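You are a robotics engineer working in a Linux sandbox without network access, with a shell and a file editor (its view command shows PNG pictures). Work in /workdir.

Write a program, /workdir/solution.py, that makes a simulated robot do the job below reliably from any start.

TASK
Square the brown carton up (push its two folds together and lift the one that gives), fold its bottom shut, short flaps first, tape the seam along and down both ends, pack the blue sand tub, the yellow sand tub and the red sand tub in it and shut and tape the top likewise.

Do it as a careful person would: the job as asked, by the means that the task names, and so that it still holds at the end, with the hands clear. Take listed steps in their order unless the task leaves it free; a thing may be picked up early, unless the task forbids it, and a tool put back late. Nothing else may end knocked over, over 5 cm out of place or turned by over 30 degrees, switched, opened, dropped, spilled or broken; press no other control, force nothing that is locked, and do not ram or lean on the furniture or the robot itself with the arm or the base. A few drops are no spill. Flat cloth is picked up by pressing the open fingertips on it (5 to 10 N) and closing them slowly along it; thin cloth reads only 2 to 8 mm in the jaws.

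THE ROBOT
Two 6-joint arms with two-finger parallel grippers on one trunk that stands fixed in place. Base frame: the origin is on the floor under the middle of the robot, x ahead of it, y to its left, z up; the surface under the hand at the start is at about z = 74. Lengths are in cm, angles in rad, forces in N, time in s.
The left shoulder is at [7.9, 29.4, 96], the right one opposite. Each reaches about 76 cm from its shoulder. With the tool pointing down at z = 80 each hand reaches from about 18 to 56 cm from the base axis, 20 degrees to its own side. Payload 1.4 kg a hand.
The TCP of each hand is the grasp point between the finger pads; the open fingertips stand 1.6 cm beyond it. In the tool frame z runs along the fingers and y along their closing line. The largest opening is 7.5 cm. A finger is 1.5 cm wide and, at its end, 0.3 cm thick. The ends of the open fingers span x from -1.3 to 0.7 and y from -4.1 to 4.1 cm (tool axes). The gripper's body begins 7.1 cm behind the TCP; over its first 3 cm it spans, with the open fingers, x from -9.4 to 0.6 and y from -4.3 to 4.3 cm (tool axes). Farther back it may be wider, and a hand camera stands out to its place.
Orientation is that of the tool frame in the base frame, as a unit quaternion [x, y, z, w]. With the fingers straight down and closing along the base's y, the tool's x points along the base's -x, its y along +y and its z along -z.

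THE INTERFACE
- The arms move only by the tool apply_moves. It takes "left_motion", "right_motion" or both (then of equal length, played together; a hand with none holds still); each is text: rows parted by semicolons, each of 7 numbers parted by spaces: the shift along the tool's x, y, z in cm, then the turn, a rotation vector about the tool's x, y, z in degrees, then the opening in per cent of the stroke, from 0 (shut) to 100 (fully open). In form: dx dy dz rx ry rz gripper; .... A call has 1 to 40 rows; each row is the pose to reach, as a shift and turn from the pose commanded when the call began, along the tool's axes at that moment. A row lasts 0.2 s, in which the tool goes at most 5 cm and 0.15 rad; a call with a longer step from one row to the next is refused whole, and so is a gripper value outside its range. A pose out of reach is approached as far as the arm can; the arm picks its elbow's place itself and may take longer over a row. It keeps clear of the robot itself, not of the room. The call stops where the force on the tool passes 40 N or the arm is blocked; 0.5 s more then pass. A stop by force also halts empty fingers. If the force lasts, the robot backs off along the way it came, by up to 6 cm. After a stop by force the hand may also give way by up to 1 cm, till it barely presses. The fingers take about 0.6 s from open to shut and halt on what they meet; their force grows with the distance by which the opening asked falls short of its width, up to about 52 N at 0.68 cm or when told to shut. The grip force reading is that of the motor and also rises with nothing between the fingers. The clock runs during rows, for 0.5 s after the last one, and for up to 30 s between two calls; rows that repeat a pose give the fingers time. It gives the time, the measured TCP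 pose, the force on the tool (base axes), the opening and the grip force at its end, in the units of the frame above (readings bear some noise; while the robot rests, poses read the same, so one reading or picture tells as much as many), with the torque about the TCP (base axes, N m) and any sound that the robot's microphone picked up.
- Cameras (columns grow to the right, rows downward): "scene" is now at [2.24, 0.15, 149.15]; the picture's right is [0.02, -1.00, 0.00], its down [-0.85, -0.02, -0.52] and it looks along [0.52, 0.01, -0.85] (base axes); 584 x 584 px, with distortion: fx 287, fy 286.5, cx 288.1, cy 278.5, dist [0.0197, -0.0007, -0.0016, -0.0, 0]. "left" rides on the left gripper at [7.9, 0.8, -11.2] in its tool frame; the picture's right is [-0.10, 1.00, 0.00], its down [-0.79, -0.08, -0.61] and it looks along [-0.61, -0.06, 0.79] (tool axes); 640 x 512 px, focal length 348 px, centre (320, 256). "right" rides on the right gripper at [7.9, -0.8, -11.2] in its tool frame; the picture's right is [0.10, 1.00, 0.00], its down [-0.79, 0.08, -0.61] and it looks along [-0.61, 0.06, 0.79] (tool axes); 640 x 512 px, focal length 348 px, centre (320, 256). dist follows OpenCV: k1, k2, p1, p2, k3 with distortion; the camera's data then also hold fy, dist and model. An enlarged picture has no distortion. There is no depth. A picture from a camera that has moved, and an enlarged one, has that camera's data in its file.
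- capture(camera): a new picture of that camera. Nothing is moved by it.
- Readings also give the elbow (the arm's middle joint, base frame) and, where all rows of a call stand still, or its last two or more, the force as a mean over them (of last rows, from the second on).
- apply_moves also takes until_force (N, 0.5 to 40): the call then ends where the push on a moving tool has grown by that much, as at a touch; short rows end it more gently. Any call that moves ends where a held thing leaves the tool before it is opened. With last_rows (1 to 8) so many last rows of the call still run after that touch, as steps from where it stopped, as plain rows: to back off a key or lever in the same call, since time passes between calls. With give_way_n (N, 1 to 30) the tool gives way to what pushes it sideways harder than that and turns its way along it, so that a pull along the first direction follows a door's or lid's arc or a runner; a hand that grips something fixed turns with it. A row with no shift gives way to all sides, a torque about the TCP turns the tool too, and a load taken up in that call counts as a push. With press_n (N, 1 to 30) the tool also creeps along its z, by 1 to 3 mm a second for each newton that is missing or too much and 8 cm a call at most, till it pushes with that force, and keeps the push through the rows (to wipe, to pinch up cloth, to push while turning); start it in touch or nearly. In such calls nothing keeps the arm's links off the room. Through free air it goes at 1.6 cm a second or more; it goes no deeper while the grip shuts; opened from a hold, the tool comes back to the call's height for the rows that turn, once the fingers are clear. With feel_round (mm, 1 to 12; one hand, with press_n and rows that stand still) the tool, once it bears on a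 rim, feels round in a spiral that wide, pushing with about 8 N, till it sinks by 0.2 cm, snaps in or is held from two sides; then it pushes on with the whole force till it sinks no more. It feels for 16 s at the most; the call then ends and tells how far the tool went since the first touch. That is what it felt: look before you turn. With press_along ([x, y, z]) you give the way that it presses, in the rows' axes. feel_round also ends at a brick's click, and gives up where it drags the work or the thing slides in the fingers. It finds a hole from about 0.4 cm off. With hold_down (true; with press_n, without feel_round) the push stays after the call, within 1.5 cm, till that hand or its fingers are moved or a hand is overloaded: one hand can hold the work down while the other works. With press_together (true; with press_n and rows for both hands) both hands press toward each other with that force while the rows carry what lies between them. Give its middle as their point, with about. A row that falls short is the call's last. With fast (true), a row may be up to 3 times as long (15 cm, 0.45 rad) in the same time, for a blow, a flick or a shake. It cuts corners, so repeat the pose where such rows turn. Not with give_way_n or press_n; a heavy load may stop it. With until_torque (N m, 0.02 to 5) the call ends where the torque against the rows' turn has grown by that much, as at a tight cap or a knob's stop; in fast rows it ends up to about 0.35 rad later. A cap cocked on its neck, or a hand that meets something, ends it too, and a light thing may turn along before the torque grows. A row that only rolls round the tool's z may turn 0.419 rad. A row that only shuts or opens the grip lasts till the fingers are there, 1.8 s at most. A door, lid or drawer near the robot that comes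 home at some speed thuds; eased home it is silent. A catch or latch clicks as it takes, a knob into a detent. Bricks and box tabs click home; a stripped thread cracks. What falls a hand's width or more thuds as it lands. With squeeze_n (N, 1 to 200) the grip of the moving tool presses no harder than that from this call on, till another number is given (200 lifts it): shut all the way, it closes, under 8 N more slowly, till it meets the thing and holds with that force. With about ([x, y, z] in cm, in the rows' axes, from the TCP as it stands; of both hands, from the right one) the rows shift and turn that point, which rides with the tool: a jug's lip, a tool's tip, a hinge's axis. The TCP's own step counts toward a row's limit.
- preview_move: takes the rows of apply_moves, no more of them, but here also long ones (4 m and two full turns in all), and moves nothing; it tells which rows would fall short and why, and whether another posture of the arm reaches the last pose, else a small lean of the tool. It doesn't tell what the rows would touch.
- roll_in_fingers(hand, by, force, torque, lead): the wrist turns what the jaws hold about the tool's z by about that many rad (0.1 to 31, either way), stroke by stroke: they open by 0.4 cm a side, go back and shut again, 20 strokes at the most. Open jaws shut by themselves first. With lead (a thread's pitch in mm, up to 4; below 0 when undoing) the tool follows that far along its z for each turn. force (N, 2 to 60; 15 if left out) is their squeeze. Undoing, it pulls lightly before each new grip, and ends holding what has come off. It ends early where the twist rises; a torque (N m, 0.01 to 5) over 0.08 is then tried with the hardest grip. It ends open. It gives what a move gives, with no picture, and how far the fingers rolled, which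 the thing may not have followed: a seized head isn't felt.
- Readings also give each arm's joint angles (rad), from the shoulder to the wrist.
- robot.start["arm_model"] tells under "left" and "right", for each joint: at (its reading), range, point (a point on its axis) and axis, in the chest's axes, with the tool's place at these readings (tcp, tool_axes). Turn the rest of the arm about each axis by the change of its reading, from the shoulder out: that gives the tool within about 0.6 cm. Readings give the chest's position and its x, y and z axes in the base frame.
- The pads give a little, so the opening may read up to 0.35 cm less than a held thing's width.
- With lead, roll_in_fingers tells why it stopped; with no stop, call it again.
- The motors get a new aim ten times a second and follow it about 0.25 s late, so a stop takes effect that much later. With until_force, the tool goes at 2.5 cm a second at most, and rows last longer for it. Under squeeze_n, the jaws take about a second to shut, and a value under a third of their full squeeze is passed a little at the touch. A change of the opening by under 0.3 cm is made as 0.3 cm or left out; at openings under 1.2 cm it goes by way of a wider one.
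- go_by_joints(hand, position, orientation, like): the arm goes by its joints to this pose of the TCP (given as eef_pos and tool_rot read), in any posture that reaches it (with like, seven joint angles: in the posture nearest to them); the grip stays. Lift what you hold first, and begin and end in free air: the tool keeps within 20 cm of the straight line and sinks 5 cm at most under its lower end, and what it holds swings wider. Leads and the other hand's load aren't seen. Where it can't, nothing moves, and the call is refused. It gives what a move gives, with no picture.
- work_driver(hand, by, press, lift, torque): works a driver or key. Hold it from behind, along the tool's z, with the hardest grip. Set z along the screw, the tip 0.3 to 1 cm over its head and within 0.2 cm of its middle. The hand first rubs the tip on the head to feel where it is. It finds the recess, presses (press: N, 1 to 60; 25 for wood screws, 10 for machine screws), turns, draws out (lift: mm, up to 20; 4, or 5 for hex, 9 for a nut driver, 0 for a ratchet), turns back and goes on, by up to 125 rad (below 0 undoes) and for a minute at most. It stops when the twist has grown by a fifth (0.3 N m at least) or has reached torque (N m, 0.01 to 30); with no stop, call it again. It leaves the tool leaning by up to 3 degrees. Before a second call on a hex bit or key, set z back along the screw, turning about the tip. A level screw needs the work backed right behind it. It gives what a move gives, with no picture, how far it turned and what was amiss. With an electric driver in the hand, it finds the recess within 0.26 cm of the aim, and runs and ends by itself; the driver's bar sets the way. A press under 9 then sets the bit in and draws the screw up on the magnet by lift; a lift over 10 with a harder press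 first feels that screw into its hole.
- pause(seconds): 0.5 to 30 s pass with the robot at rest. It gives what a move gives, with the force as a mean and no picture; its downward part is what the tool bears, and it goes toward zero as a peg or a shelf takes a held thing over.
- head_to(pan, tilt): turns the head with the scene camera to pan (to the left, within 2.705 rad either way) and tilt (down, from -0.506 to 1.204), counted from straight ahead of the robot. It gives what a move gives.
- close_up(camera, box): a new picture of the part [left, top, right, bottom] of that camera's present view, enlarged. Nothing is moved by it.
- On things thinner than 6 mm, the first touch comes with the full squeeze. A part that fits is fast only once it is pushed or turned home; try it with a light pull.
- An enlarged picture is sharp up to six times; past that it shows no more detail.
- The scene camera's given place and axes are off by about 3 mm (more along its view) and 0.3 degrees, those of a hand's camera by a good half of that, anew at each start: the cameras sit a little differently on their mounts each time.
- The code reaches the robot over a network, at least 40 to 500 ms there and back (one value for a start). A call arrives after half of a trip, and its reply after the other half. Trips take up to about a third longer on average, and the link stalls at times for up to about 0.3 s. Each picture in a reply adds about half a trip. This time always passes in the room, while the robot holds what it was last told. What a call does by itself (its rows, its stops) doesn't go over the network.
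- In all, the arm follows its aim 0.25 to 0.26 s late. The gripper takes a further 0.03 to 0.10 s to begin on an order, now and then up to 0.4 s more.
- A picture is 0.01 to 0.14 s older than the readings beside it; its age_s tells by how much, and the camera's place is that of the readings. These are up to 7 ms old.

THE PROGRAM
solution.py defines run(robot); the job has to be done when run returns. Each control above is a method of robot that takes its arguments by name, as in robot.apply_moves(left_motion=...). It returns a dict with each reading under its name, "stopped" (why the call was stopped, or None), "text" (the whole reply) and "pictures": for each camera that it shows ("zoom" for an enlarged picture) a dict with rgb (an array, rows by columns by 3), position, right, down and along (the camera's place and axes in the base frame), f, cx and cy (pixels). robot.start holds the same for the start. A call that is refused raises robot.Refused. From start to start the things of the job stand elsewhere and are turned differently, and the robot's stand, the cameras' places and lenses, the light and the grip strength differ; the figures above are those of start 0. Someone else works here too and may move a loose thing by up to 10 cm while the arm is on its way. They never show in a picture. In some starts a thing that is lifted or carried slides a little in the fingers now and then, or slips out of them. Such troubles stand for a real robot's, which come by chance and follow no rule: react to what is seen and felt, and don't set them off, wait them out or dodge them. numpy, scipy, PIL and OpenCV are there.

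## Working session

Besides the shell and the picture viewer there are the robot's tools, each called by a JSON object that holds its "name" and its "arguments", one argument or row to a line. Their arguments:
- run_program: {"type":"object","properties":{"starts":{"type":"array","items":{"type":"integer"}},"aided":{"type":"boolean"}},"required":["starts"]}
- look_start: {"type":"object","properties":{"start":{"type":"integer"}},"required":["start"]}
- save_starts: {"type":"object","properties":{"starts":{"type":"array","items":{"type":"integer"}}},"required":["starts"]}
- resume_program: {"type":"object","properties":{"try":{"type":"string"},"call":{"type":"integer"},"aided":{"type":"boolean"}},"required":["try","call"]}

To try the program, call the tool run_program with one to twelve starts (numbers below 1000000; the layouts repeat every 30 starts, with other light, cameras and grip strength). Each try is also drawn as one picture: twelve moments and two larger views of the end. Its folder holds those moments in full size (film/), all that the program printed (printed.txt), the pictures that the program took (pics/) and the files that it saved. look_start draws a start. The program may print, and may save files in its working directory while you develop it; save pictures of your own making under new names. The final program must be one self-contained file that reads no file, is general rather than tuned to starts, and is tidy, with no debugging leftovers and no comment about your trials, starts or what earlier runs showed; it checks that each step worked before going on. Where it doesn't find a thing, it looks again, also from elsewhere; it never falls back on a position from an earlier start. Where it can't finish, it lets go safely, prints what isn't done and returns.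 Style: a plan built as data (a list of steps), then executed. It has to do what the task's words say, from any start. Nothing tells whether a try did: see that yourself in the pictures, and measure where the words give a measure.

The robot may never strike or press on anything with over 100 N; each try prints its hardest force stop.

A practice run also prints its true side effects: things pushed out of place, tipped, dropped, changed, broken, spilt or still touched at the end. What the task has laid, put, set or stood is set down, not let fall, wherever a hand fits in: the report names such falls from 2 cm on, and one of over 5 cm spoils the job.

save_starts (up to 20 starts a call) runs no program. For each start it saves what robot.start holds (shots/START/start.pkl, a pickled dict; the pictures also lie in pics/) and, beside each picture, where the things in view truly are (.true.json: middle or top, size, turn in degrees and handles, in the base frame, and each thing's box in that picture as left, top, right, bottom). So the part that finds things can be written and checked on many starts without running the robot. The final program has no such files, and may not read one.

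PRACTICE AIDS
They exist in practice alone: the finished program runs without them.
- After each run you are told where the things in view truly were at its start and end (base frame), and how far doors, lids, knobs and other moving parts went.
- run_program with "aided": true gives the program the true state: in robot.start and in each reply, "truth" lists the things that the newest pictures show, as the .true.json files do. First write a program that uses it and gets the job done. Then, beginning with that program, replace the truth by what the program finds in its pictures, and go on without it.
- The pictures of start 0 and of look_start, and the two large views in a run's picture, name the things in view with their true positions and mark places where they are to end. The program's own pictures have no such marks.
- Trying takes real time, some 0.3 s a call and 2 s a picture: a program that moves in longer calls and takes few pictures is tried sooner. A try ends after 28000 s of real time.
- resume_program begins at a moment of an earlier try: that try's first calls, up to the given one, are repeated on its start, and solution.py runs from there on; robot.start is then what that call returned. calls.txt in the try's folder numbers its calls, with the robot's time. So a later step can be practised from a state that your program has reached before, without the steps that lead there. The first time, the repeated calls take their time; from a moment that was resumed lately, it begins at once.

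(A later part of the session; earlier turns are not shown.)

```bash
cd /workdir && cat src/d_carton.py
```

```text
# ---------------------------------------------------------------- squaring and standing the carton

def lies_in_place(job, place, distance, angle):
    box = see_box(job)
    return norm((box.centre - place.centre)[:2]) < distance and abs(box.yaw - place.yaw) < angle


def flat_is_in_place(job):
    return job.stance != FLAT or lies_in_place(job, job.flat, 2.2, 6)


# Tilts and rolls at which a finger bears with its rough end or back, not with its smooth edge.
GRIPPING_LEANS = ((25, 0), (33, 0), (45, -85), (52, -80), (56, -70))


def slide_flat(job):
    """Press a fingertip of each hand on the flat carton, and draw it to the place where it is squared."""
    if flat_is_in_place(job):
        return
    rig, flat = job.rig, job.box
    rig.left.point = rig.right.point = TIP
    grips = {hand: (on_flat(job, flat, hand) - flat.centre) @ turn(Z, flat.yaw) for hand in HANDS}
    leans = {}

    def place(hand, share):
        centre, yaw = (a + share * (b - a) for a, b in zip(flat, job.flat))
        return centre + turn(Z, yaw) @ grips[hand]

    def tip(hand, share, above=0.0, push=0.0, drag=0.0):
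        at, onward = place(hand, share), place(hand, share + 0.1) - place(hand, share - 0.1)
        R = lean(heading(at - rig.arms[hand].points[0]), *leans[hand])
        return Way(at + above * Z, R, 0, drag * onward / max(norm(onward), 0.4) - push * Z)

    for hand, arm in rig.arms.items():
        for leans[hand] in GRIPPING_LEANS:
            if arm.ease([tip(hand, share, above) for share in (0, 1) for above in (0, 4)]) > 0.18:
                break
        log('   lean', hand, leans[hand], arm.ease([tip(hand, share, above) for share in (0, 1) for above in (0, 4)]))  #DEV
        rig.travel(arm, tip(hand, 0, 4))
    confirm_box(job)
    rig.move(**{hand: [tip(hand, 0), tip(hand, 0, 0, 7)] for hand in HANDS}, step=0.5)
    rig.follow(only=X + Y, **{hand: [tip(hand, share, 0, 7, 1.5) for share in (0.2, 0.4, 0.6, 0.8, 1, 1)] for hand in HANDS})
    rig.move(**{hand: [Way(arm.at(), force=NO_PUSH), Way(arm.at() + 4 * Z)] for hand, arm in rig.arms.items()})
    job.expect(box=job.flat)
    park(job)


def pin_flat(job, place, s, n):
    """Slide the left fingertips onto the rim by which the lower layer juts out, and press that down."""
    rig, arm = job.rig, job.rig.left
    place = level(place, rig.feel(arm, place + 0.7 * Z) + 0.3)
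    rig.follow(only=Z, left=[Way(place + ahead * n, force=NO_PUSH) for ahead in (0, 0, 0.6, 1.2, 1.8, 2.4)])
    rig.move(left=Way(place + 3.2 * n - 1.2 * Z), step=0.5)
    landing = arm.at()
    if (landing - place)[2] > 0.7:
        raise Trouble('the left finger has missed the rim of the lower layer')
    rig.move(left=Way(landing, force=1.5 * n - 2.7 * s - 10 * Z))
    log('   PIN', f1(landing - place), f1(arm.at() - landing))  #DEV
    if (arm.at() - landing)[2] < -1.1:
        raise Trouble('the left finger slipped off the flat carton')


def square(job):
    """Hold the flat carton down, push its right fold toward the left one and lift it.

    The creases spring back, so the walls are taken well past upright.
    """
    rig, flat = job.rig, see_box(job)
    middle, s, n = level(flat.centre, TABLE), flat.s, flat.n
    R_left = turn(s, -38) @ lean(flat.yaw - 180, 25)
    R_right = turn(n, 40) @ turn(s, -27) @ lean(flat.yaw - 90)
    rig.left.point, rig.right.point = TIP_EDGE, vec(0, -3.75, 1.6)
    pin, fold = middle - 1.5 * s - 14.5 * n, middle - 27.2 * s - 1.5 * n
    rig.travel(rig.left, Way(pin + 6 * Z, R_left, 0))
    rig.travel(rig.right, Way(fold + 6 * Z, R_right, 100))
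    confirm_box(job)
    rig.move(left=Way(pin + Z), right=Way(fold + Z), step=2)
    fold = level(fold, rig.feel(rig.right, fold + 0.7 * Z))
    rig.move(right=Way(fold - 0.3 * Z, force=NO_PUSH))
    pin_flat(job, pin, s, n)
    rig.move(right=Way(fold + 1.7 * s + 0.2 * Z, force=4 * s), step=0.7)
    angles()  #DEV
    if (rig.right.at() - rig.right.goal()) @ s > 1.2:
        raise Trouble('the flat carton slid from under the left finger')
    hinge = middle - HALF_LENGTH * s + 0.5 * Z - 1.5 * n
    rig.right.point = vec(0, -3.75, 1.2)

    def arc(angle, radius, push):
        out = sin(angle) * Z - cos(angle) * s
        R = R_right @ turn(Y, 15 * np.clip((angle - 70) / 50, 0, 1))
        return Way(hinge + radius * out, R, force=-push * out * max(0, 1 - angle / 90))

    rig.move(right=[arc(a, 14.5, 4) for a in range(5, 91, 5)] + [arc(a, 13.5, 4) for a in range(95, 138, 6)], step=1.5)
    angles()  #DEV
    rig.wait(6)
    rig.move(right=[arc(a, 13.5, 0) for a in range(130, 65, -10)])
    rig.move(left=[Way(force=NO_PUSH), Way(pin - 2.5 * n + 7 * Z)], right=Way(rig.right.goal() + 4 * Z - 4 * s))
    job.expect(LYING, Box(middle + n, flat.yaw))
    park(job)


def is_square(job):
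    see_box(job, (FLAT, LYING))
    return job.stance == LYING and abs(job.carton[3] - 90) < 14


def pinch_board(job, arm):
    job.rig.move(**{arm.name: Way(grip=0)}, hold=2)
    if not 0.05 < arm.width < 0.7:
        raise Trouble('the %s hand has missed the flap' % arm.name)


def stand(job, stance):
    """Pinch the upper flap of the lying carton and tumble it onto its far end."""
    if job.stance == stance:
        return
    rig, arm, box, bench = job.rig, job.rig.right, see_box(job), job.bench
    foot = FLAP + 0.15 if stance == BOTTOM_UP else BOARD
    hinge = box.centre - HALF_HEIGHT * box.n + (HALF_WIDTH + BOARD / 2) * Z
    arm.point = TCP

    def pinch(hinge, tilt, yaw):
        R = lean(yaw - 90, tilt, 90)
        return Way(hinge - 5.5 * R[:, 2] - 5 * toward(yaw), R)

    def tumbled(angle, short=2.0, above=-0.3):
        lever = (HALF_WIDTH + SIDE + BOARD / 2) * Z - (2 * HALF_HEIGHT + foot) * bench.n
        return bench.centre - (SIDE + short) * bench.n + above * Z + turn(bench.s, angle) @ lever

    take = pinch(hinge, 60, box.yaw)
    before = hinge - 6 * box.n - 5 * box.s + Z
    rig.travel(arm, Way(before - 3.5 * box.n + 3 * Z, take.R, 100))
    confirm_box(job)
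    rig.move(right=[Way(before), take], step=2)
    pinch_board(job, arm)
    rig.move(right=[pinch(hinge + 6 * Z, 60, box.yaw), pinch(tumbled(55, 2, 3), 20, bench.yaw)], step=2)
    rig.move(right=[pinch(tumbled(a), tilt, bench.yaw) for a, tilt in ((55, 20), (65, 20), (75, 20), (83, 22), (90, 25))]
             + [pinch(tumbled(90, 0, 0), 25, bench.yaw)], step=1.5)
    rig.move(right=Way(grip=60), hold=1)
    rig.move(right=Way(arm.goal() - 6 * arm.aim[1][:, 2]))
    job.expect(stance, bench)
    park(job, 'right')


def is_standing(job, stance):
    see_box(job, (stance, LYING if stance == BOTTOM_UP else LYING_TAPED))
    return job.stance == stance


# ---------------------------------------------------------------- folding the flaps

def on_flap(box, inward, angle, radius, off):
    """A point on the flap that folds toward inward: so far from its crease, and so far off its outer face."""
    long = abs(inward @ box.n) > 0.5
    crease = box.rim - (HALF_WIDTH + BOARD / 2) * inward if long else box.rim - BOARD * Z - (HALF_LENGTH + BOARD / 2) * inward
    return crease + radius * (sin(angle) * inward + cos(angle) * Z) + off * (sin(angle) * Z - cos(angle) * inward)


def folding_push(inward, angle, radius, stiffness, lag=0):
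    """The push that a crease of this stiffness (N m / rad) takes; it yields from about 52 degrees on."""
    size = stiffness * math.radians(np.clip(angle, 0, 52)) / radius * 100
    return size * (cos(angle - lag) * inward - sin(angle - lag) * Z)


def pinch_long_flap(box, flap, along, tilt, angle, radius, grip, force):
    """The left hand's place on the near or the far long flap."""
    side = 1 if flap == FAR else -1
    R = turn(box.s, -side * angle) @ lean(box.yaw - 180, tilt)
    return Way(on_flap(box, -side * box.n, angle, radius, 0) + along * box.s, R, grip, force)


def spread(job):
    """Bend both long flaps outward, so that the short ones can pass between them."""
    rig, box = job.rig, see_box(job)
    s, n = box.s, box.n
    rig.left.point, rig.right.point = TCP, TIP
    farthest = [on_flap(box, -n, *pose, -0.6) + 4.5 * s for pose in ((20, 10.5), (-35, 6))]
    R_right = max((lean(azimuth, tilt) for tilt in (38, 44) for azimuth in (55, 48, 41)),
                  key=lambda R: rig.right.ease([Way(place, R) for place in farthest]))

    def pinch(angle, radius=6.0, grip=0, stiffness=0.0):
        return pinch_long_flap(box, NEAR, 6.5, 55, angle, radius, grip, folding_push(-n, -angle, radius, stiffness))

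    def tip(angle, radius=6.0, stiffness=0.0):
        return Way(on_flap(box, -n, angle, radius, -0.6) + 4.5 * s, R_right, 0, folding_push(n, -angle, radius, stiffness))

    rig.travel(rig.left, pinch(-10, 12, 50))
    confirm_box(job)
    rig.move(left=[pinch(0, 9, 50), pinch(0, 6, 50)], step=2)
    pinch_board(job, rig.left)
    rig.travel(rig.right, tip(20, 10.5))
    rig.move(right=tip(22, 6.5), step=2.5)
    sweep = range(10, -36, -5)
    rig.move(left=[pinch(min(0, a), stiffness=0.45) for a in sweep], right=[tip(a, stiffness=0.5) for a in sweep], step=1, hold=6)
    angles()  #DEV
    rig.move(left=[pinch(-20), pinch(-8), pinch(-8)], right=[tip(-20), tip(20), tip(20, 10.5)], step=2)
    rig.move(left=[pinch(-8, 6, 50), pinch(-8, 6, 50), pinch(-10, 11, 50)], step=2)
    job.expect(flaps=(-11, -8, *job.flaps[LEFT:]))
    park(job)


def is_spread(job):
    see_box(job, scan=(NEAR, FAR))
    return job.flaps[:LEFT].max() < 3


def fold_short_flaps(job):
    """Push both short flaps in at once, well past shut or down to the tubs, so that they stay down."""
    rig, box = job.rig, see_box(job)
    deepest = 150 if job.stance == BOTTOM_UP else 120
    inward = dict(left=-box.s, right=box.s)
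    rig.left.point = rig.right.point = TIP

    def tip(hand, extra, angle, radius, stiffness):
        first, last = dict(left=(lean(box.yaw - 155, 42 + extra), lean(box.yaw - 135, 40 + extra / 3)),
                           right=(lean(55 - extra, 40), lean(box.yaw - 45, 28 + extra / 2)))[hand]
        R = blend(first, last, np.clip((angle - 50) / 60, 0, 1))
        return Way(on_flap(box, inward[hand], angle, radius, 0.8), R, 0, folding_push(inward[hand], angle, radius, stiffness, 12))

    def tips(*poses):
        return {hand: [tip(hand, extras[hand], *pose) for pose in poses] for hand in HANDS}

    farthest = ((-35, 7.5, 0), (10, 7, 0), (50, 6, 0), (80, 8, 0), (110, 8, 0))
    extras = {hand: max(range(0, 21, 4), key=lambda extra: arm.ease([tip(hand, extra, *pose) for pose in farthest]))
              for hand, arm in rig.arms.items()}
    log('   extras', extras)  #DEV
    for hand, (way,) in tips((-35, 7.5, 0)).items():
        rig.travel(rig.arms[hand], way)
    confirm_box(job)
    rig.move(**tips((-20, 6.6, 0)))
    rig.follow(**tips(*[(a, 6.0, 0.4) for a in range(0, deepest + 1, 10)]))
    angles()  #DEV
    rig.wait(10)
    rig.move(**tips((110, 6.2, 0.2), (85, 6.2, 0), (30, 7, 0), (-35, 7.5, 0)))
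    job.expect(flaps=(*job.flaps[:LEFT], 82, 82))
    park(job)


def short_flaps_are_folded(job):
    see_box(job, scan=(LEFT, RIGHT))
    return job.flaps[LEFT:].min() > 62


def tuck_short_flaps(job, box, pinch):
    """Hold both short flaps down with the open right hand, while the left one draws the near flap over them."""
    rig, s, n = job.rig, box.s, box.n
    R = lean(box.yaw, 26, 90)
    rig.right.point = TIP + 3.9 * np.sign(R[:, 1] @ s) * Y
    spot = box.rim + 5.2 * s - 1.6 * n - 1.2 * Z
    above = Way(spot + 14 * Z - 5 * s + 2 * n, turn(s, -20) @ R, 100)
    between = Way(spot + 7 * Z - 2 * s + 0.5 * n, turn(s, -4) @ R)
    rig.travel(rig.right, above)
    rig.move(right=[between, Way(spot + 3.5 * Z, R), Way(spot, force=-5 * Z)], step=1.5)
    angles()  #DEV
    rig.move(left=pinch(34, 0, 2), swing=0.06)
    angles()  #DEV
    rig.move(right=[Way(spot + 3 * Z, force=NO_PUSH), between, above], step=2)


def fold_long_flap(job, flap):
    """Pinch a long flap by its left end, and keep it folded till its crease has set.

    The second flap is held nearer to its crease, so that the fingers pass the edge of the first.
    """
    rig, arm, box = job.rig, job.rig.left, see_box(job)
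    along, radius = (9.5, 4.8) if job.flaps[NEAR + FAR - flap] > 20 else (9.0, 6.2)

    def pinch(angle, grip=0, push=0.0, back=0.0):
        way = pinch_long_flap(box, flap, along, 76, angle, radius, grip, -push * Z)
        return way._replace(p=way.p - back * way.R[:, 2])

    first = max(-5, job.flaps[flap])
    arm.point = TCP
    rig.travel(arm, pinch(first, 55, 0, 7))
    confirm_box(job)
    rig.move(left=pinch(first, 55), step=2)
    pinch_board(job, arm)
    if job.stance == UPRIGHT and job.flaps[:LEFT].max() < 20:
        tuck_short_flaps(job, box, pinch)
        first = 34
    rig.move(left=[pinch(angle, 0, 5) for angle in (0, 15, 30, 45, 60, 75, 84) if angle > first], swing=0.06)
    rig.wait(8)
    angles()  #DEV
    rig.move(left=[pinch(60, 0, 3), pinch(50), pinch(50, 40), pinch(50, 40), pinch(50, 40, 0, 7)], step=2)
    job.flaps[flap] = 46
    job.expect(flaps=(*job.flaps[:LEFT], 88, 88))
    park(job)


def long_flap_is_folded(job, flap):
    see_box(job, scan=(NEAR, FAR))
    return job.flaps[flap] > 33


# ---------------------------------------------------------------- turning the carton

TAPING_YAW = 131


def carry(job, route, axes):
    """Squeeze the carton's end walls between the two shut hands and take it along a route.

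    The route yields the middle between the hands, the yaw and the hands' pitch; axes gives both tools' axes for these two.
    """
    rig, squeeze = job.rig, 5
    rig.left.point = rig.right.point = TIP
    walls = [END + 0.2, END + 0.2]

    def hands(middle, yaw, pitch, gap=0.0, push=0.0, back=0.0):
        return [Way(middle + (wall + gap) * out - back * R[:, 2], R, 0, -push * out)
                for wall, out, R in zip(walls, (toward(yaw), -toward(yaw)), axes(yaw, pitch))]

    def go(*poses, **pace):
        rig.move(*map(list, zip(*poses)), **pace)

    def away(middle, yaw, pitch):
        return hands(middle, yaw, pitch, 2.5, 0, 5)

    pose = next(route)
    for arm, way in zip(rig.arms.values(), away(*pose)):
        rig.travel(arm, way)
    confirm_box(job)
    go(hands(*pose, 2.5), hands(*pose), hands(*pose, 0, squeeze), step=1.5, hold=2)
    walls[:] = [(arm.at() - pose[0]) @ toward(pose[1]) * side for arm, side in zip(rig.arms.values(), (1, -1))]
    log('   WALLS', np.round(walls, 1))  #DEV
    if abs(sum(walls) - 2 * END) > 3.5:
        raise Trouble('the hands have missed the end walls')
    go(hands(*pose, 0, squeeze))
    for onward in route:
        count = max(1, int(max(abs(onward[1] - pose[1]), abs(onward[2] - pose[2])) / 8))
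        stages = [[a + (b - a) * k / count for a, b in zip(pose, onward)] for k in range(1, count + 1)]
        go(*[hands(*stage, 0, squeeze) for stage in stages], step=1.2, swing=0.08)
        carton_fit()  #DEV
        pose = onward
    go(hands(*pose), hands(*pose, 2.5), away(*pose), step=2)


def is_turned(job, place):
    return lies_in_place(job, getattr(job, place), 3, 6)


def swivel(job, place):
    """Slide and turn the carton on the table. It slips between the fingers, so what it lags is looked at and made up for."""
    def axes(yaw, pitch):
        s = toward(yaw)
        return lean(yaw - 170, 45, -90), turn(s, -pitch) @ frame(sin(9) * s - cos(9) * Z, toward(yaw - 90))

    def pose(box):
        return level(box.centre, job.box.centre[2] + 1) - 3 * box.n, box.yaw, np.interp(box.yaw, (90, 142), (35, 61))

    def route(goal):
        yield pose(job.box)
        yield pose(goal)
        job.expect(box=goal)
        yield pose(goal._replace(yaw=goal.yaw + np.clip(goal.yaw - see_box(job).yaw, -7, 6)))
        job.expect(box=goal)

    if not is_turned(job, place):
        carry(job, route(getattr(job, place)), axes)
        park(job)


def against_end(inward, n, splay, pitch):
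    """Tool axes that put a finger's rough back on an end wall; the pitch is counted from straight down toward n."""
    return frame(sin(splay) * inward + cos(splay) * (sin(pitch) * n - cos(pitch) * Z), np.cross(Z, n))


def lay_down(job):
    """Tilt the taped carton onto its far edge, draw that edge nearer, and ease the carton over onto a long wall."""
    def axes(yaw, pitch):
        s, n = toward(yaw), toward(yaw - 90)
        return against_end(-s, n, 50, pitch), against_end(s, n, 35, pitch)

    def tilted(edge, yaw, angle, press=0.0):
        lever = turn(toward(yaw), angle) @ ((HALF_HEIGHT + FLAP - 1) * Z - (SIDE + 3) * toward(yaw - 90))
        return edge + lever - press * Z, yaw, 58 - 0.35 * angle

    box = see_box(job)
    goal = vec(max(51, job.bench.centre[0] + 1), job.bench.centre[1], TABLE)
    first, last = level(box.centre + SIDE * box.n, TABLE), goal - 7 * X
    route = [tilted(first, box.yaw, 0), tilted(first, box.yaw, 18), tilted(last, 90, 22)]
    route += [tilted(last, 90, angle, 0.7) for angle in (35, 48, 60, 72)] + [(goal - X + (SIDE + 3.3) * Z, 90, 35)]
    carry(job, iter(route), axes)
    job.expect(LYING_TAPED, Box(goal + 5 * X, 90), (0, 0, 0, 0))
    park(job)


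def is_laid_down(job):
    """Standing, the carton has the same outline either way up; only the tape tells which way it is."""
    job.flaps[:] = 0
    see_box(job, (LYING_TAPED, UPRIGHT))
    if job.stance == UPRIGHT:
        job.expect(BOTTOM_UP, flaps=(90, 90, 90, 90))
        if tape_cover(job)[0] < 0.6:
            job.expect(UPRIGHT, flaps=(0, 0, 0, 0))
    return job.stance != BOTTOM_UP
```

```bash
cd /workdir && sed -i "s#'src/#'#" tmp/e.py && PYTHONPATH=dev ./py tmp/e.py && diff -r src tmp/src_v3; printf "STOP, DEV_ONCE = 4, 4\nATTEMPTS = 6\nDEV['pins'] = [2, 3.5, 5, 6.5]\n" > tmp/o.py && dev/mk.sh tmp/o.py; grep -n "DEV_ONCE\|ATTEMPTS" src/*.py; cat src/f_plan.py
```

```text
diff -r src/a_base.py tmp/src_v3/a_base.py
212,215d211
<     def elbow(self, way):
<         """How far the elbow is bent at a waypoint. A stretched arm keeps its height badly."""
<         return self.solve(way.p - way.R @ self.point, way.R)[0][2]
< 
diff -r src/d_carton.py tmp/src_v3/d_carton.py
60d59
<     if DEV.get('pins'): rig.move(left=Way(landing, force=DEV['pins'].pop(0) / 10 * (1.5 * n - 2.7 * s - 10 * Z)))  #DEV
66,77d64
< def confirm_opening(job, skew):
<     """Make sure that the carton opens as its fold is lifted, or the hand would shove it across the table."""
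<     view, colours, hidden = glance(job, job.rig.blocks['carton'].centre, 26)
<     expected = np.r_[job.carton[:3], skew]
<     values, misfit = fit_outline(view, carton_evidence(job, view, colours, hidden),
<                                  lambda values: carton_shape(LYING, np.r_[values, 0, 0, 0, 0]), [expected], (1, 1, 4, 4))
<     log('   OPENING', f1(values - expected), 'misfit %.2f' % misfit); angles()  #DEV
<     dev_overlay('opening', view, carton_evidence(job, view, colours, hidden), carton_shape(LYING, np.r_[values, 0, 0, 0, 0]))  #DEV
<     if values[3] < skew - 15 or abs(values[1] - expected[1]) > 2:
<         raise Trouble('the flat carton does not open')
< 
< 
84a72,73
>     R_left = turn(s, -38) @ lean(flat.yaw - 180, 25)
>     R_right = turn(n, 40) @ turn(s, -27) @ lean(flat.yaw - 90)
87,90d75
<     R_left = max((turn(s, -38) @ lean(flat.yaw - 180, tilt) for tilt in (25, 30, 35, 40)),
<                  key=lambda R: min(0.9, rig.left.elbow(Way(pin + 3.2 * n, R))))
<     log('   ELBOW %.2f' % rig.left.elbow(Way(pin + 3.2 * n, R_left)), f1(R_left[:, 2] * 10))  #DEV
<     R_right = turn(n, 40) @ turn(s, -27) @ lean(flat.yaw - 90)
110,112c95
<     rig.move(right=[arc(a, 14.5, 4) for a in range(5, 31, 5)], step=1.5)
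<     confirm_opening(job, 30)
<     rig.move(right=[arc(a, 14.5, 4) for a in range(35, 91, 5)] + [arc(a, 13.5, 4) for a in range(95, 138, 6)], step=1.5)
---
>     rig.move(right=[arc(a, 14.5, 4) for a in range(5, 91, 5)] + [arc(a, 13.5, 4) for a in range(95, 138, 6)], step=1.5)
t36 r (50.0 -39.6 81.8) e(0.0 0.0 0.0) F(0.0 2.3 -1.3)lag 1.4*1.00 w7.5 
DRY FAIL AttributeError("'Col' object has no attribute 'brown'") [('run', 2431), ('attempt', 2410), ('square', 1454), ('confirm_opening', 1413), ('carton_evidence', 1214)]
src/f_plan.py:7:ATTEMPTS = 4
src/f_plan.py:112:        if DEV_ONCE and sum(failures) >= DEV_ONCE: return  #DEV
src/f_plan.py:113:        if failures[k] == ATTEMPTS:
src/z_dev.py:3:STOP, DEV_ONCE = None, 0


# ---------------------------------------------------------------- the plan

Step = namedtuple('Step', 'name action check details back', defaults=(None, (), 0))
Step.__doc__ = 'Action and check take the job and the details; a step that fails is tried again from so many steps back.'
ATTEMPTS = 4


def closing(end):
    return [
        Step('spread the long %s flaps' % end, spread, is_spread),
        Step('fold the short %s flaps' % end, fold_short_flaps, short_flaps_are_folded, back=1),
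        Step('fold the near %s flap' % end, fold_long_flap, long_flap_is_folded, (NEAR,)),
        Step('fold the far %s flap' % end, fold_long_flap, long_flap_is_folded, (FAR,)),
        Step('lay the gun ready for the %s' % end, move_gun, gun_lies_at, ('gun_rest',)),
        Step('turn the carton for taping its %s' % end, swivel, is_turned, ('taping',)),
        Step('tape the %s' % end, tape, is_taped, back=2),
        Step('leave the gun clear of the %s' % end, move_gun, gun_lies_at, ('gun_rest',)),
    ]


PLAN = [
    Step('find the things', survey),
    *[Step('calibrate the %s arm' % hand, calibrate, None, (hand,)) for hand in HANDS],
    Step('slide the flat carton into reach', slide_flat, flat_is_in_place),
    Step('square the carton', square, is_square, back=1),
    Step('stand the carton bottom up', stand, is_standing, (BOTTOM_UP,)),
    *closing('bottom'),
    Step('turn the carton back', swivel, is_turned, ('bench',)),
    Step('lay the carton down', lay_down, is_laid_down, back=1),
    Step('stand the carton upright', stand, is_standing, (UPRIGHT,)),
    closing('top')[0],
    *[Step('pack the %s tub' % colour, pack, is_packed, (colour,)) for colour in COLOURS],
    *closing('top')[1:],
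    Step('put the gun back', move_gun, gun_lies_at, ('gun_home',)),
]


def back_off(job, arm, push):
    """Let go of any flap, and draw the hand back against its last push and out of the work."""
    def go(*ways):
        job.rig.move(**{arm.name: list(ways)}, step=1.3)

    def clearance():
        return min(block.gap(arm.balls(arm.q)).min() for block in job.rig.blocks.values())

    if arm.width < 1.2:
        arm.release()
    away = Z if arm.put_back else unit(0.8 * Z - arm.aim[1][:, 2])
    if 0.05 < arm.width < 0.7:
        away = -arm.aim[1][:, 2]
        go(Way(arm.at(), None, 40, NO_PUSH), Way(), Way(), Way())
    elif push.any():
        go(Way(arm.at() - 0.35 * push, force=NO_PUSH))
    elif not arm.put_back and arm.grip < 1 < arm.width:
        go(Way(grip=100), Way(), Way(), Way())
    for _ in range(8):
        if clearance() > (0.5 if arm.put_back else 2):
            break
        go(Way(arm.goal() + 2.5 * away))


def recover(job):
    """Stop both pushes at once, draw the hands back, set down what they hold and park them, as far as each can be done."""
    if job.box:
        job.expect(flaps=(*np.minimum(job.flaps[:LEFT], 50), *job.flaps[LEFT:]))
    arms = job.rig.arms.values()
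    moves = [partial(job.rig.move, **{arm.name: Way(arm.at(), force=NO_PUSH) for arm in arms})]
    moves += [partial(back_off, job, arm, arm.last_push) for arm in arms]
    moves += [move for arm in arms for move in (lambda arm=arm: arm.put_back and arm.put_back(), partial(park, job, arm.name))]
    for move in moves:
        try:
            move()
        except Trouble as trouble:
            print('While recovering:', trouble)
            log('   RECOVER', trouble)  #DEV


def attempt(job, step):
    """Do a step and check it. A step that was cut short may have had its effect all the same."""
    done = True
    job.rig.left.slack = job.rig.right.slack = SLACK
    try:
        step.action(job, *step.details)
    except Trouble as trouble:
        print('Trouble with "%s": %s.' % (step.name, trouble))
        dev_trouble(trouble)  #DEV
        recover(job)
        done = False
    try:
        return step.check(job, *step.details) if step.check else done
    except Trouble as trouble:
        print('Cannot check "%s": %s.' % (step.name, trouble))
        dev_trouble(trouble)  #DEV
        return False


def run(robot):
    job = Job(robot)
    failures = [0] * len(PLAN)
    k = 0
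    k = resume(job)  #DEV
    while k < len(PLAN):
        log('==', k, PLAN[k].name)  #DEV
        if attempt(job, PLAN[k]):
            if mark(job, k): return  #DEV
            k += 1
            continue
        failures[k] += 1
        log('FAILED', k, PLAN[k].name)  #DEV
        if DEV_ONCE and sum(failures) >= DEV_ONCE: return  #DEV
        if failures[k] == ATTEMPTS:
            recover(job)
            print('Not done: %s.' % '; '.join(step.name for step in PLAN[k:]))
            return
        k -= PLAN[k].back
    print('The carton is packed and taped.')
```

```bash
cd /workdir && cat src/c_see.py
```

```text
# ---------------------------------------------------------------- seeing

def cuboid(centre, half, axes=np.eye(3)):
    return centre + np.array(list(product((-1, 1), repeat=3))) * half @ axes


def cylinder(centre, radius, height):
    return np.array([centre + radius * toward(a) + z * Z for a in range(0, 360, 15) for z in (-height / 2, height / 2)])


def paint(canvas, pixels):
    cv2.fillConvexPoly(canvas, cv2.convexHull(np.round(pixels * 16).astype(np.int32)), 255, cv2.LINE_8, 4)


def paint_balls(canvas, view, balls, corner=(0, 0)):
    balls = balls[(balls[:, :3] - view.p) @ view.R[2] > 10]
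    for pixel, radius in zip(view.pixel(balls[:, :3]) - corner, balls[:, 3] * view.scale(balls[:, :3])):
        cv2.circle(canvas, (int(pixel[0]), int(pixel[1])), int(radius), 255, -1)


def silhouette(view, parts, balls=()):
    canvas = np.zeros(view.rgb.shape[:2], np.uint8)
    for part in parts:
        paint(canvas, view.pixel(part))
    for some in balls:
        paint_balls(canvas, view, some)
    return canvas


def log_colour(view):
    return np.log(cv2.GaussianBlur(view.rgb.astype(np.float32), (0, 0), 0.8) + 4)


def table_colour(view):
    """The table is the coolest colour in front of the robot; all others are judged against it, whatever the light."""
    samples = view.sample(log_colour(view), np.array([[(x, y, TABLE) for x in range(42, 66, 2) for y in range(-45, 25, 2)]]))[0]
    return np.median(samples[np.argsort(samples[:, 0] - samples[:, 2])[:len(samples) * 3 // 10]], 0)


class Colours:
    """What each pixel of a picture seems to show."""

    def __init__(self, view, table):
        r, g, b = np.moveaxis(log_colour(view) - table, 2, 0)
        self.light = (r + g) / 2
        self.red = r - g > 0.85
        self.reddish = self.red | (r - g > 0.4) & (g - b < 0.6 * (r - g))
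        self.yellowish = (g - b > 0.55) & (r - g < 0.48 * (g - b))
        self.yellow = self.yellowish & (r - g < 0.34 * (g - b))
        self.blue = b - g > 0.4
        self.bluish = b - g > 0.15
        self.brown = (r - b > 0.42) & ~self.red & ~self.yellowish
        self.orange = self.brown & (r - b > 1.05) & (r - g > 0.4) & (self.light > -0.9)
        self.table = (np.abs(r - b) < 0.3) & (self.light > -0.35)
        self.dark = (r - b < 0.42) & (self.light < -0.35)

    def lid(self, colour):
        """Cardboard in deep shade is as red as a lid, but much darker."""
        return dict(blue=self.blue, yellow=self.yellow, red=self.red & (self.light > -1.1))[colour]

    def tub(self, colour):
        return dict(blue=self.bluish, yellow=self.yellowish, red=self.reddish)[colour]


def evidence_within(view, evidence, parts):
    """Evidence is 1 where a thing seems to be, -1 where it is not, and 0 where that cannot be told."""
    inside = silhouette(view, parts)
    return cv2.mean(evidence, inside)[0] * cv2.countNonZero(inside)


def outline_misfit(view, evidence, parts):
    return 1 - evidence_within(view, evidence, parts) / (np.maximum(evidence, 0).sum() + 1)


def fit_outline(view, evidence, shape, guesses, steps, penalty=lambda x: 0):
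    """The values for which the convex parts of shape(values) cover most of the evidence, and the share that does not fit."""
    total = np.maximum(evidence, 0).sum() + 1

    def misfit(x):
        return 1 - evidence_within(view, evidence, shape(x)) / total + penalty(x)

    def descend(x, size, rounds):
        options = dict(initial_simplex=np.vstack([x, x + size * np.diag(steps)]), maxfev=rounds * len(x), xatol=0.03, fatol=1e-4)
        return minimize(misfit, x, method='Nelder-Mead', options=options)

    best = min((descend(x, 1.5, 25) for x in sorted(guesses, key=misfit)[:3]), key=lambda fit: fit.fun)
    for size in (-1, 0.4):
        best = descend(best.x, size, 45)
    return best.x, best.fun


def evidence_of(mask, hidden):
    return np.where(hidden, 0, np.where(mask, 1, -1)).astype(np.float32)


def plan_view(view, image, z, x_range, y_range, cell=0.25):
    """An image laid out on a level plane, and the place of each of its cells."""
    x, y = np.meshgrid(np.arange(*x_range, cell), np.arange(*y_range, cell), indexing='ij')
    places = np.stack([x, y, np.full_like(x, z)], -1)
    return view.sample(image.astype(np.float32), places), places


def largest_patch(mask, least=1):
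    labels, count = ndimage.label(ndimage.binary_opening(mask, iterations=least))
    if not count:
        raise Trouble('nothing of the colour sought is in view')
    return labels == 1 + np.bincount(labels.ravel())[1:].argmax()


# The carton's stances, and the angle between its long and short walls in each.
FLAT, LYING, LYING_TAPED, BOTTOM_UP, UPRIGHT = 'flat', 'lying', 'lying with its bottom shut', 'bottom up', 'upright'
SKEWS = {FLAT: 2, LYING: 90, LYING_TAPED: 90, BOTTOM_UP: 90, UPRIGHT: 90}
NEAR, FAR, LEFT, RIGHT = range(4)


def carton_axes(stance, x, y, yaw, skew):
    """The carton's middle, and the directions of its long walls, of its short walls and toward its working end."""
    s, n = toward(yaw), toward(yaw - 90)
    if stance in (BOTTOM_UP, UPRIGHT):
        return vec(x, y, TABLE + HALF_HEIGHT + (FLAP + 0.1 if stance == BOTTOM_UP else BOARD)), s, sin(skew) * n - cos(skew) * s, Z
    across = sin(skew) * Z - cos(skew) * s
    return vec(x, y, TABLE + BOARD) + HALF_WIDTH * across, s, across, -n


def carton_flaps(middle, s, across, up, angles):
    """The corners of the near, far, left and right flap at one end: two at the crease, then two at the free edge."""
    over, beside = unit(across - s * (across @ s)), unit(s - across * (across @ s))
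    long = [(side * HALF_WIDTH * across, -side * over, 10.7 * s, HALF_HEIGHT) for side in (-1, 1)]
    short = [(side * HALF_LENGTH * s, -side * beside, 7.2 * across, HALF_HEIGHT - BOARD) for side in (1, -1)]
    flaps = []
    for (wall, inward, half, height), angle in zip(long + short, angles):
        crease = middle + wall - BOARD / 2 * inward + height * up
        edge = crease + FLAP * (cos(angle) * up + sin(angle) * inward)
        flaps.append(np.array([crease - half, crease + half, edge + half, edge - half]))
    return flaps


def carton_shape(stance, values):
    """Values: x, y, yaw, the angle between long and short walls, and the angles of the four flaps at the working end."""
    middle, s, across, up = carton_axes(stance, *values[:4])
    walls = cuboid(middle, (END, SIDE, HALF_HEIGHT), np.array([s, across, up])) if stance != FLAT else \
        cuboid(middle, (HALF_LENGTH + HALF_WIDTH, 0.55, HALF_HEIGHT), np.array([s, Z, up]))
    parts = [walls] + carton_flaps(middle, s, across, up, values[4:])
    if stance in (FLAT, LYING, BOTTOM_UP):
        parts += carton_flaps(middle, s, across, -up, (0, 0, 0, 0))
    return parts


def in_sight(eye, points, sheets):
    """Which points no sheet hides; a sheet is a parallelogram."""
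    free = np.ones(len(points), bool)
    for a, b, _, d in sheets:
        normal = np.cross(b - a, d - a)
        share = (a - eye) @ normal / ((points - eye) @ normal + 1e-9)
        place = (eye + share[:, None] * (points - eye) - a) @ np.linalg.pinv(np.array([b - a, d - a]))
        free &= (share > 0.995) | (np.abs(place - 0.5).max(1) > 0.5)
    return free


def flap_angles(view, light, evidence, stance, values, which):
    """The angles at which the flaps' free edges lie best on edges in the picture."""
    slope = np.dstack([cv2.Sobel(light, cv2.CV_32F, *order) for order in ((1, 0), (0, 1))]) * (evidence != 0)[..., None]
    axes = carton_axes(stance, *values[:4])
    walls = [np.array([a, b, b - 10 * axes[3], a - 10 * axes[3]]) for a, b, _, _ in carton_flaps(*axes, values[4:])]
    along = np.linspace(0.1, 0.97, 24)[:, None]

    def merit(angles, k):
        flaps = carton_flaps(*axes, angles)
        a, b, c, d = flaps.pop(k)
        total = 0
        for begin, end in ((a, d), (b, c), (d, c)):
            points = begin + along * (end - begin)
            way = unit(np.diff(view.pixel([begin, end]), axis=0)[0])
            aside = np.cross(unit(end - begin), unit(begin - view.p))
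            band = points + np.array([-0.15, 0, 0.15])[:, None, None] * unit(aside)
            strength = np.minimum(np.abs(view.sample(slope, band) @ (-way[1], way[0])).max(0) / 0.3, 1)
            astray = view.sample(evidence, band).max(0) < -0.9
            total += np.mean((strength - 0.35 - 2 * astray) * in_sight(view.p, points, walls + flaps))
        return total + evidence_within(view, evidence, carton_shape(stance, np.r_[values[:4], angles])) / view.scale(axes[0]) ** 2 / 15

    angles = np.array(values[4:], float)
    for k in which + which[:-1]:
        options = np.tile(angles, (32, 1))
        options[:, k] = np.linspace(-32, 92, 32)
        angles = max(options, key=partial(merit, k=k))
    return angles


def tub_shape(lid, axes=np.eye(3)):
    """A tub's lid and its body, turned about its middle to these axes."""
    parts = cylinder((TUB_HEIGHT / 2 - 0.45) * Z, TUB_RADIUS, 0.9), cylinder(vec(0, 0, 0), TUB_RADIUS - 0.15, TUB_HEIGHT)
    return [lid - TUB_HEIGHT / 2 * Z + part @ axes.T for part in parts]


def gun_shape(hub, axes):
    """The roll and the handle of a gun with these axes (columns: toward its head, to its left, up)."""
    return [hub + part @ axes.T for part in (cylinder(vec(0, 0, 0.1), 5.33, 5), cuboid(vec(-12.3, -2.6, 0), (6.6, 1.1, 1.05)))]


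def head_shape(hub, axes):
    """The roll, and the tape that runs from it round the roller."""
    strand = np.vstack([cylinder(ROLLER, ROLLER_RADIUS, 4.8), cuboid(vec(4.5, 0.5, 0), (0.1, 0.1, 2.4))])
    return [gun_shape(hub, axes)[0], hub + strand @ axes.T]


def resting_gun(place, yaw, attitude):
    """The gun in this attitude, with its lowest point on the table."""
    gun = Gun(level(place, 0), yaw, attitude)
    lowest = np.vstack([gun.at(PLATE), *gun_shape(gun.hub, gun.axes), *head_shape(gun.hub, gun.axes)])[:, 2].min()
    return gun._replace(hub=level(place, TABLE - lowest))
```

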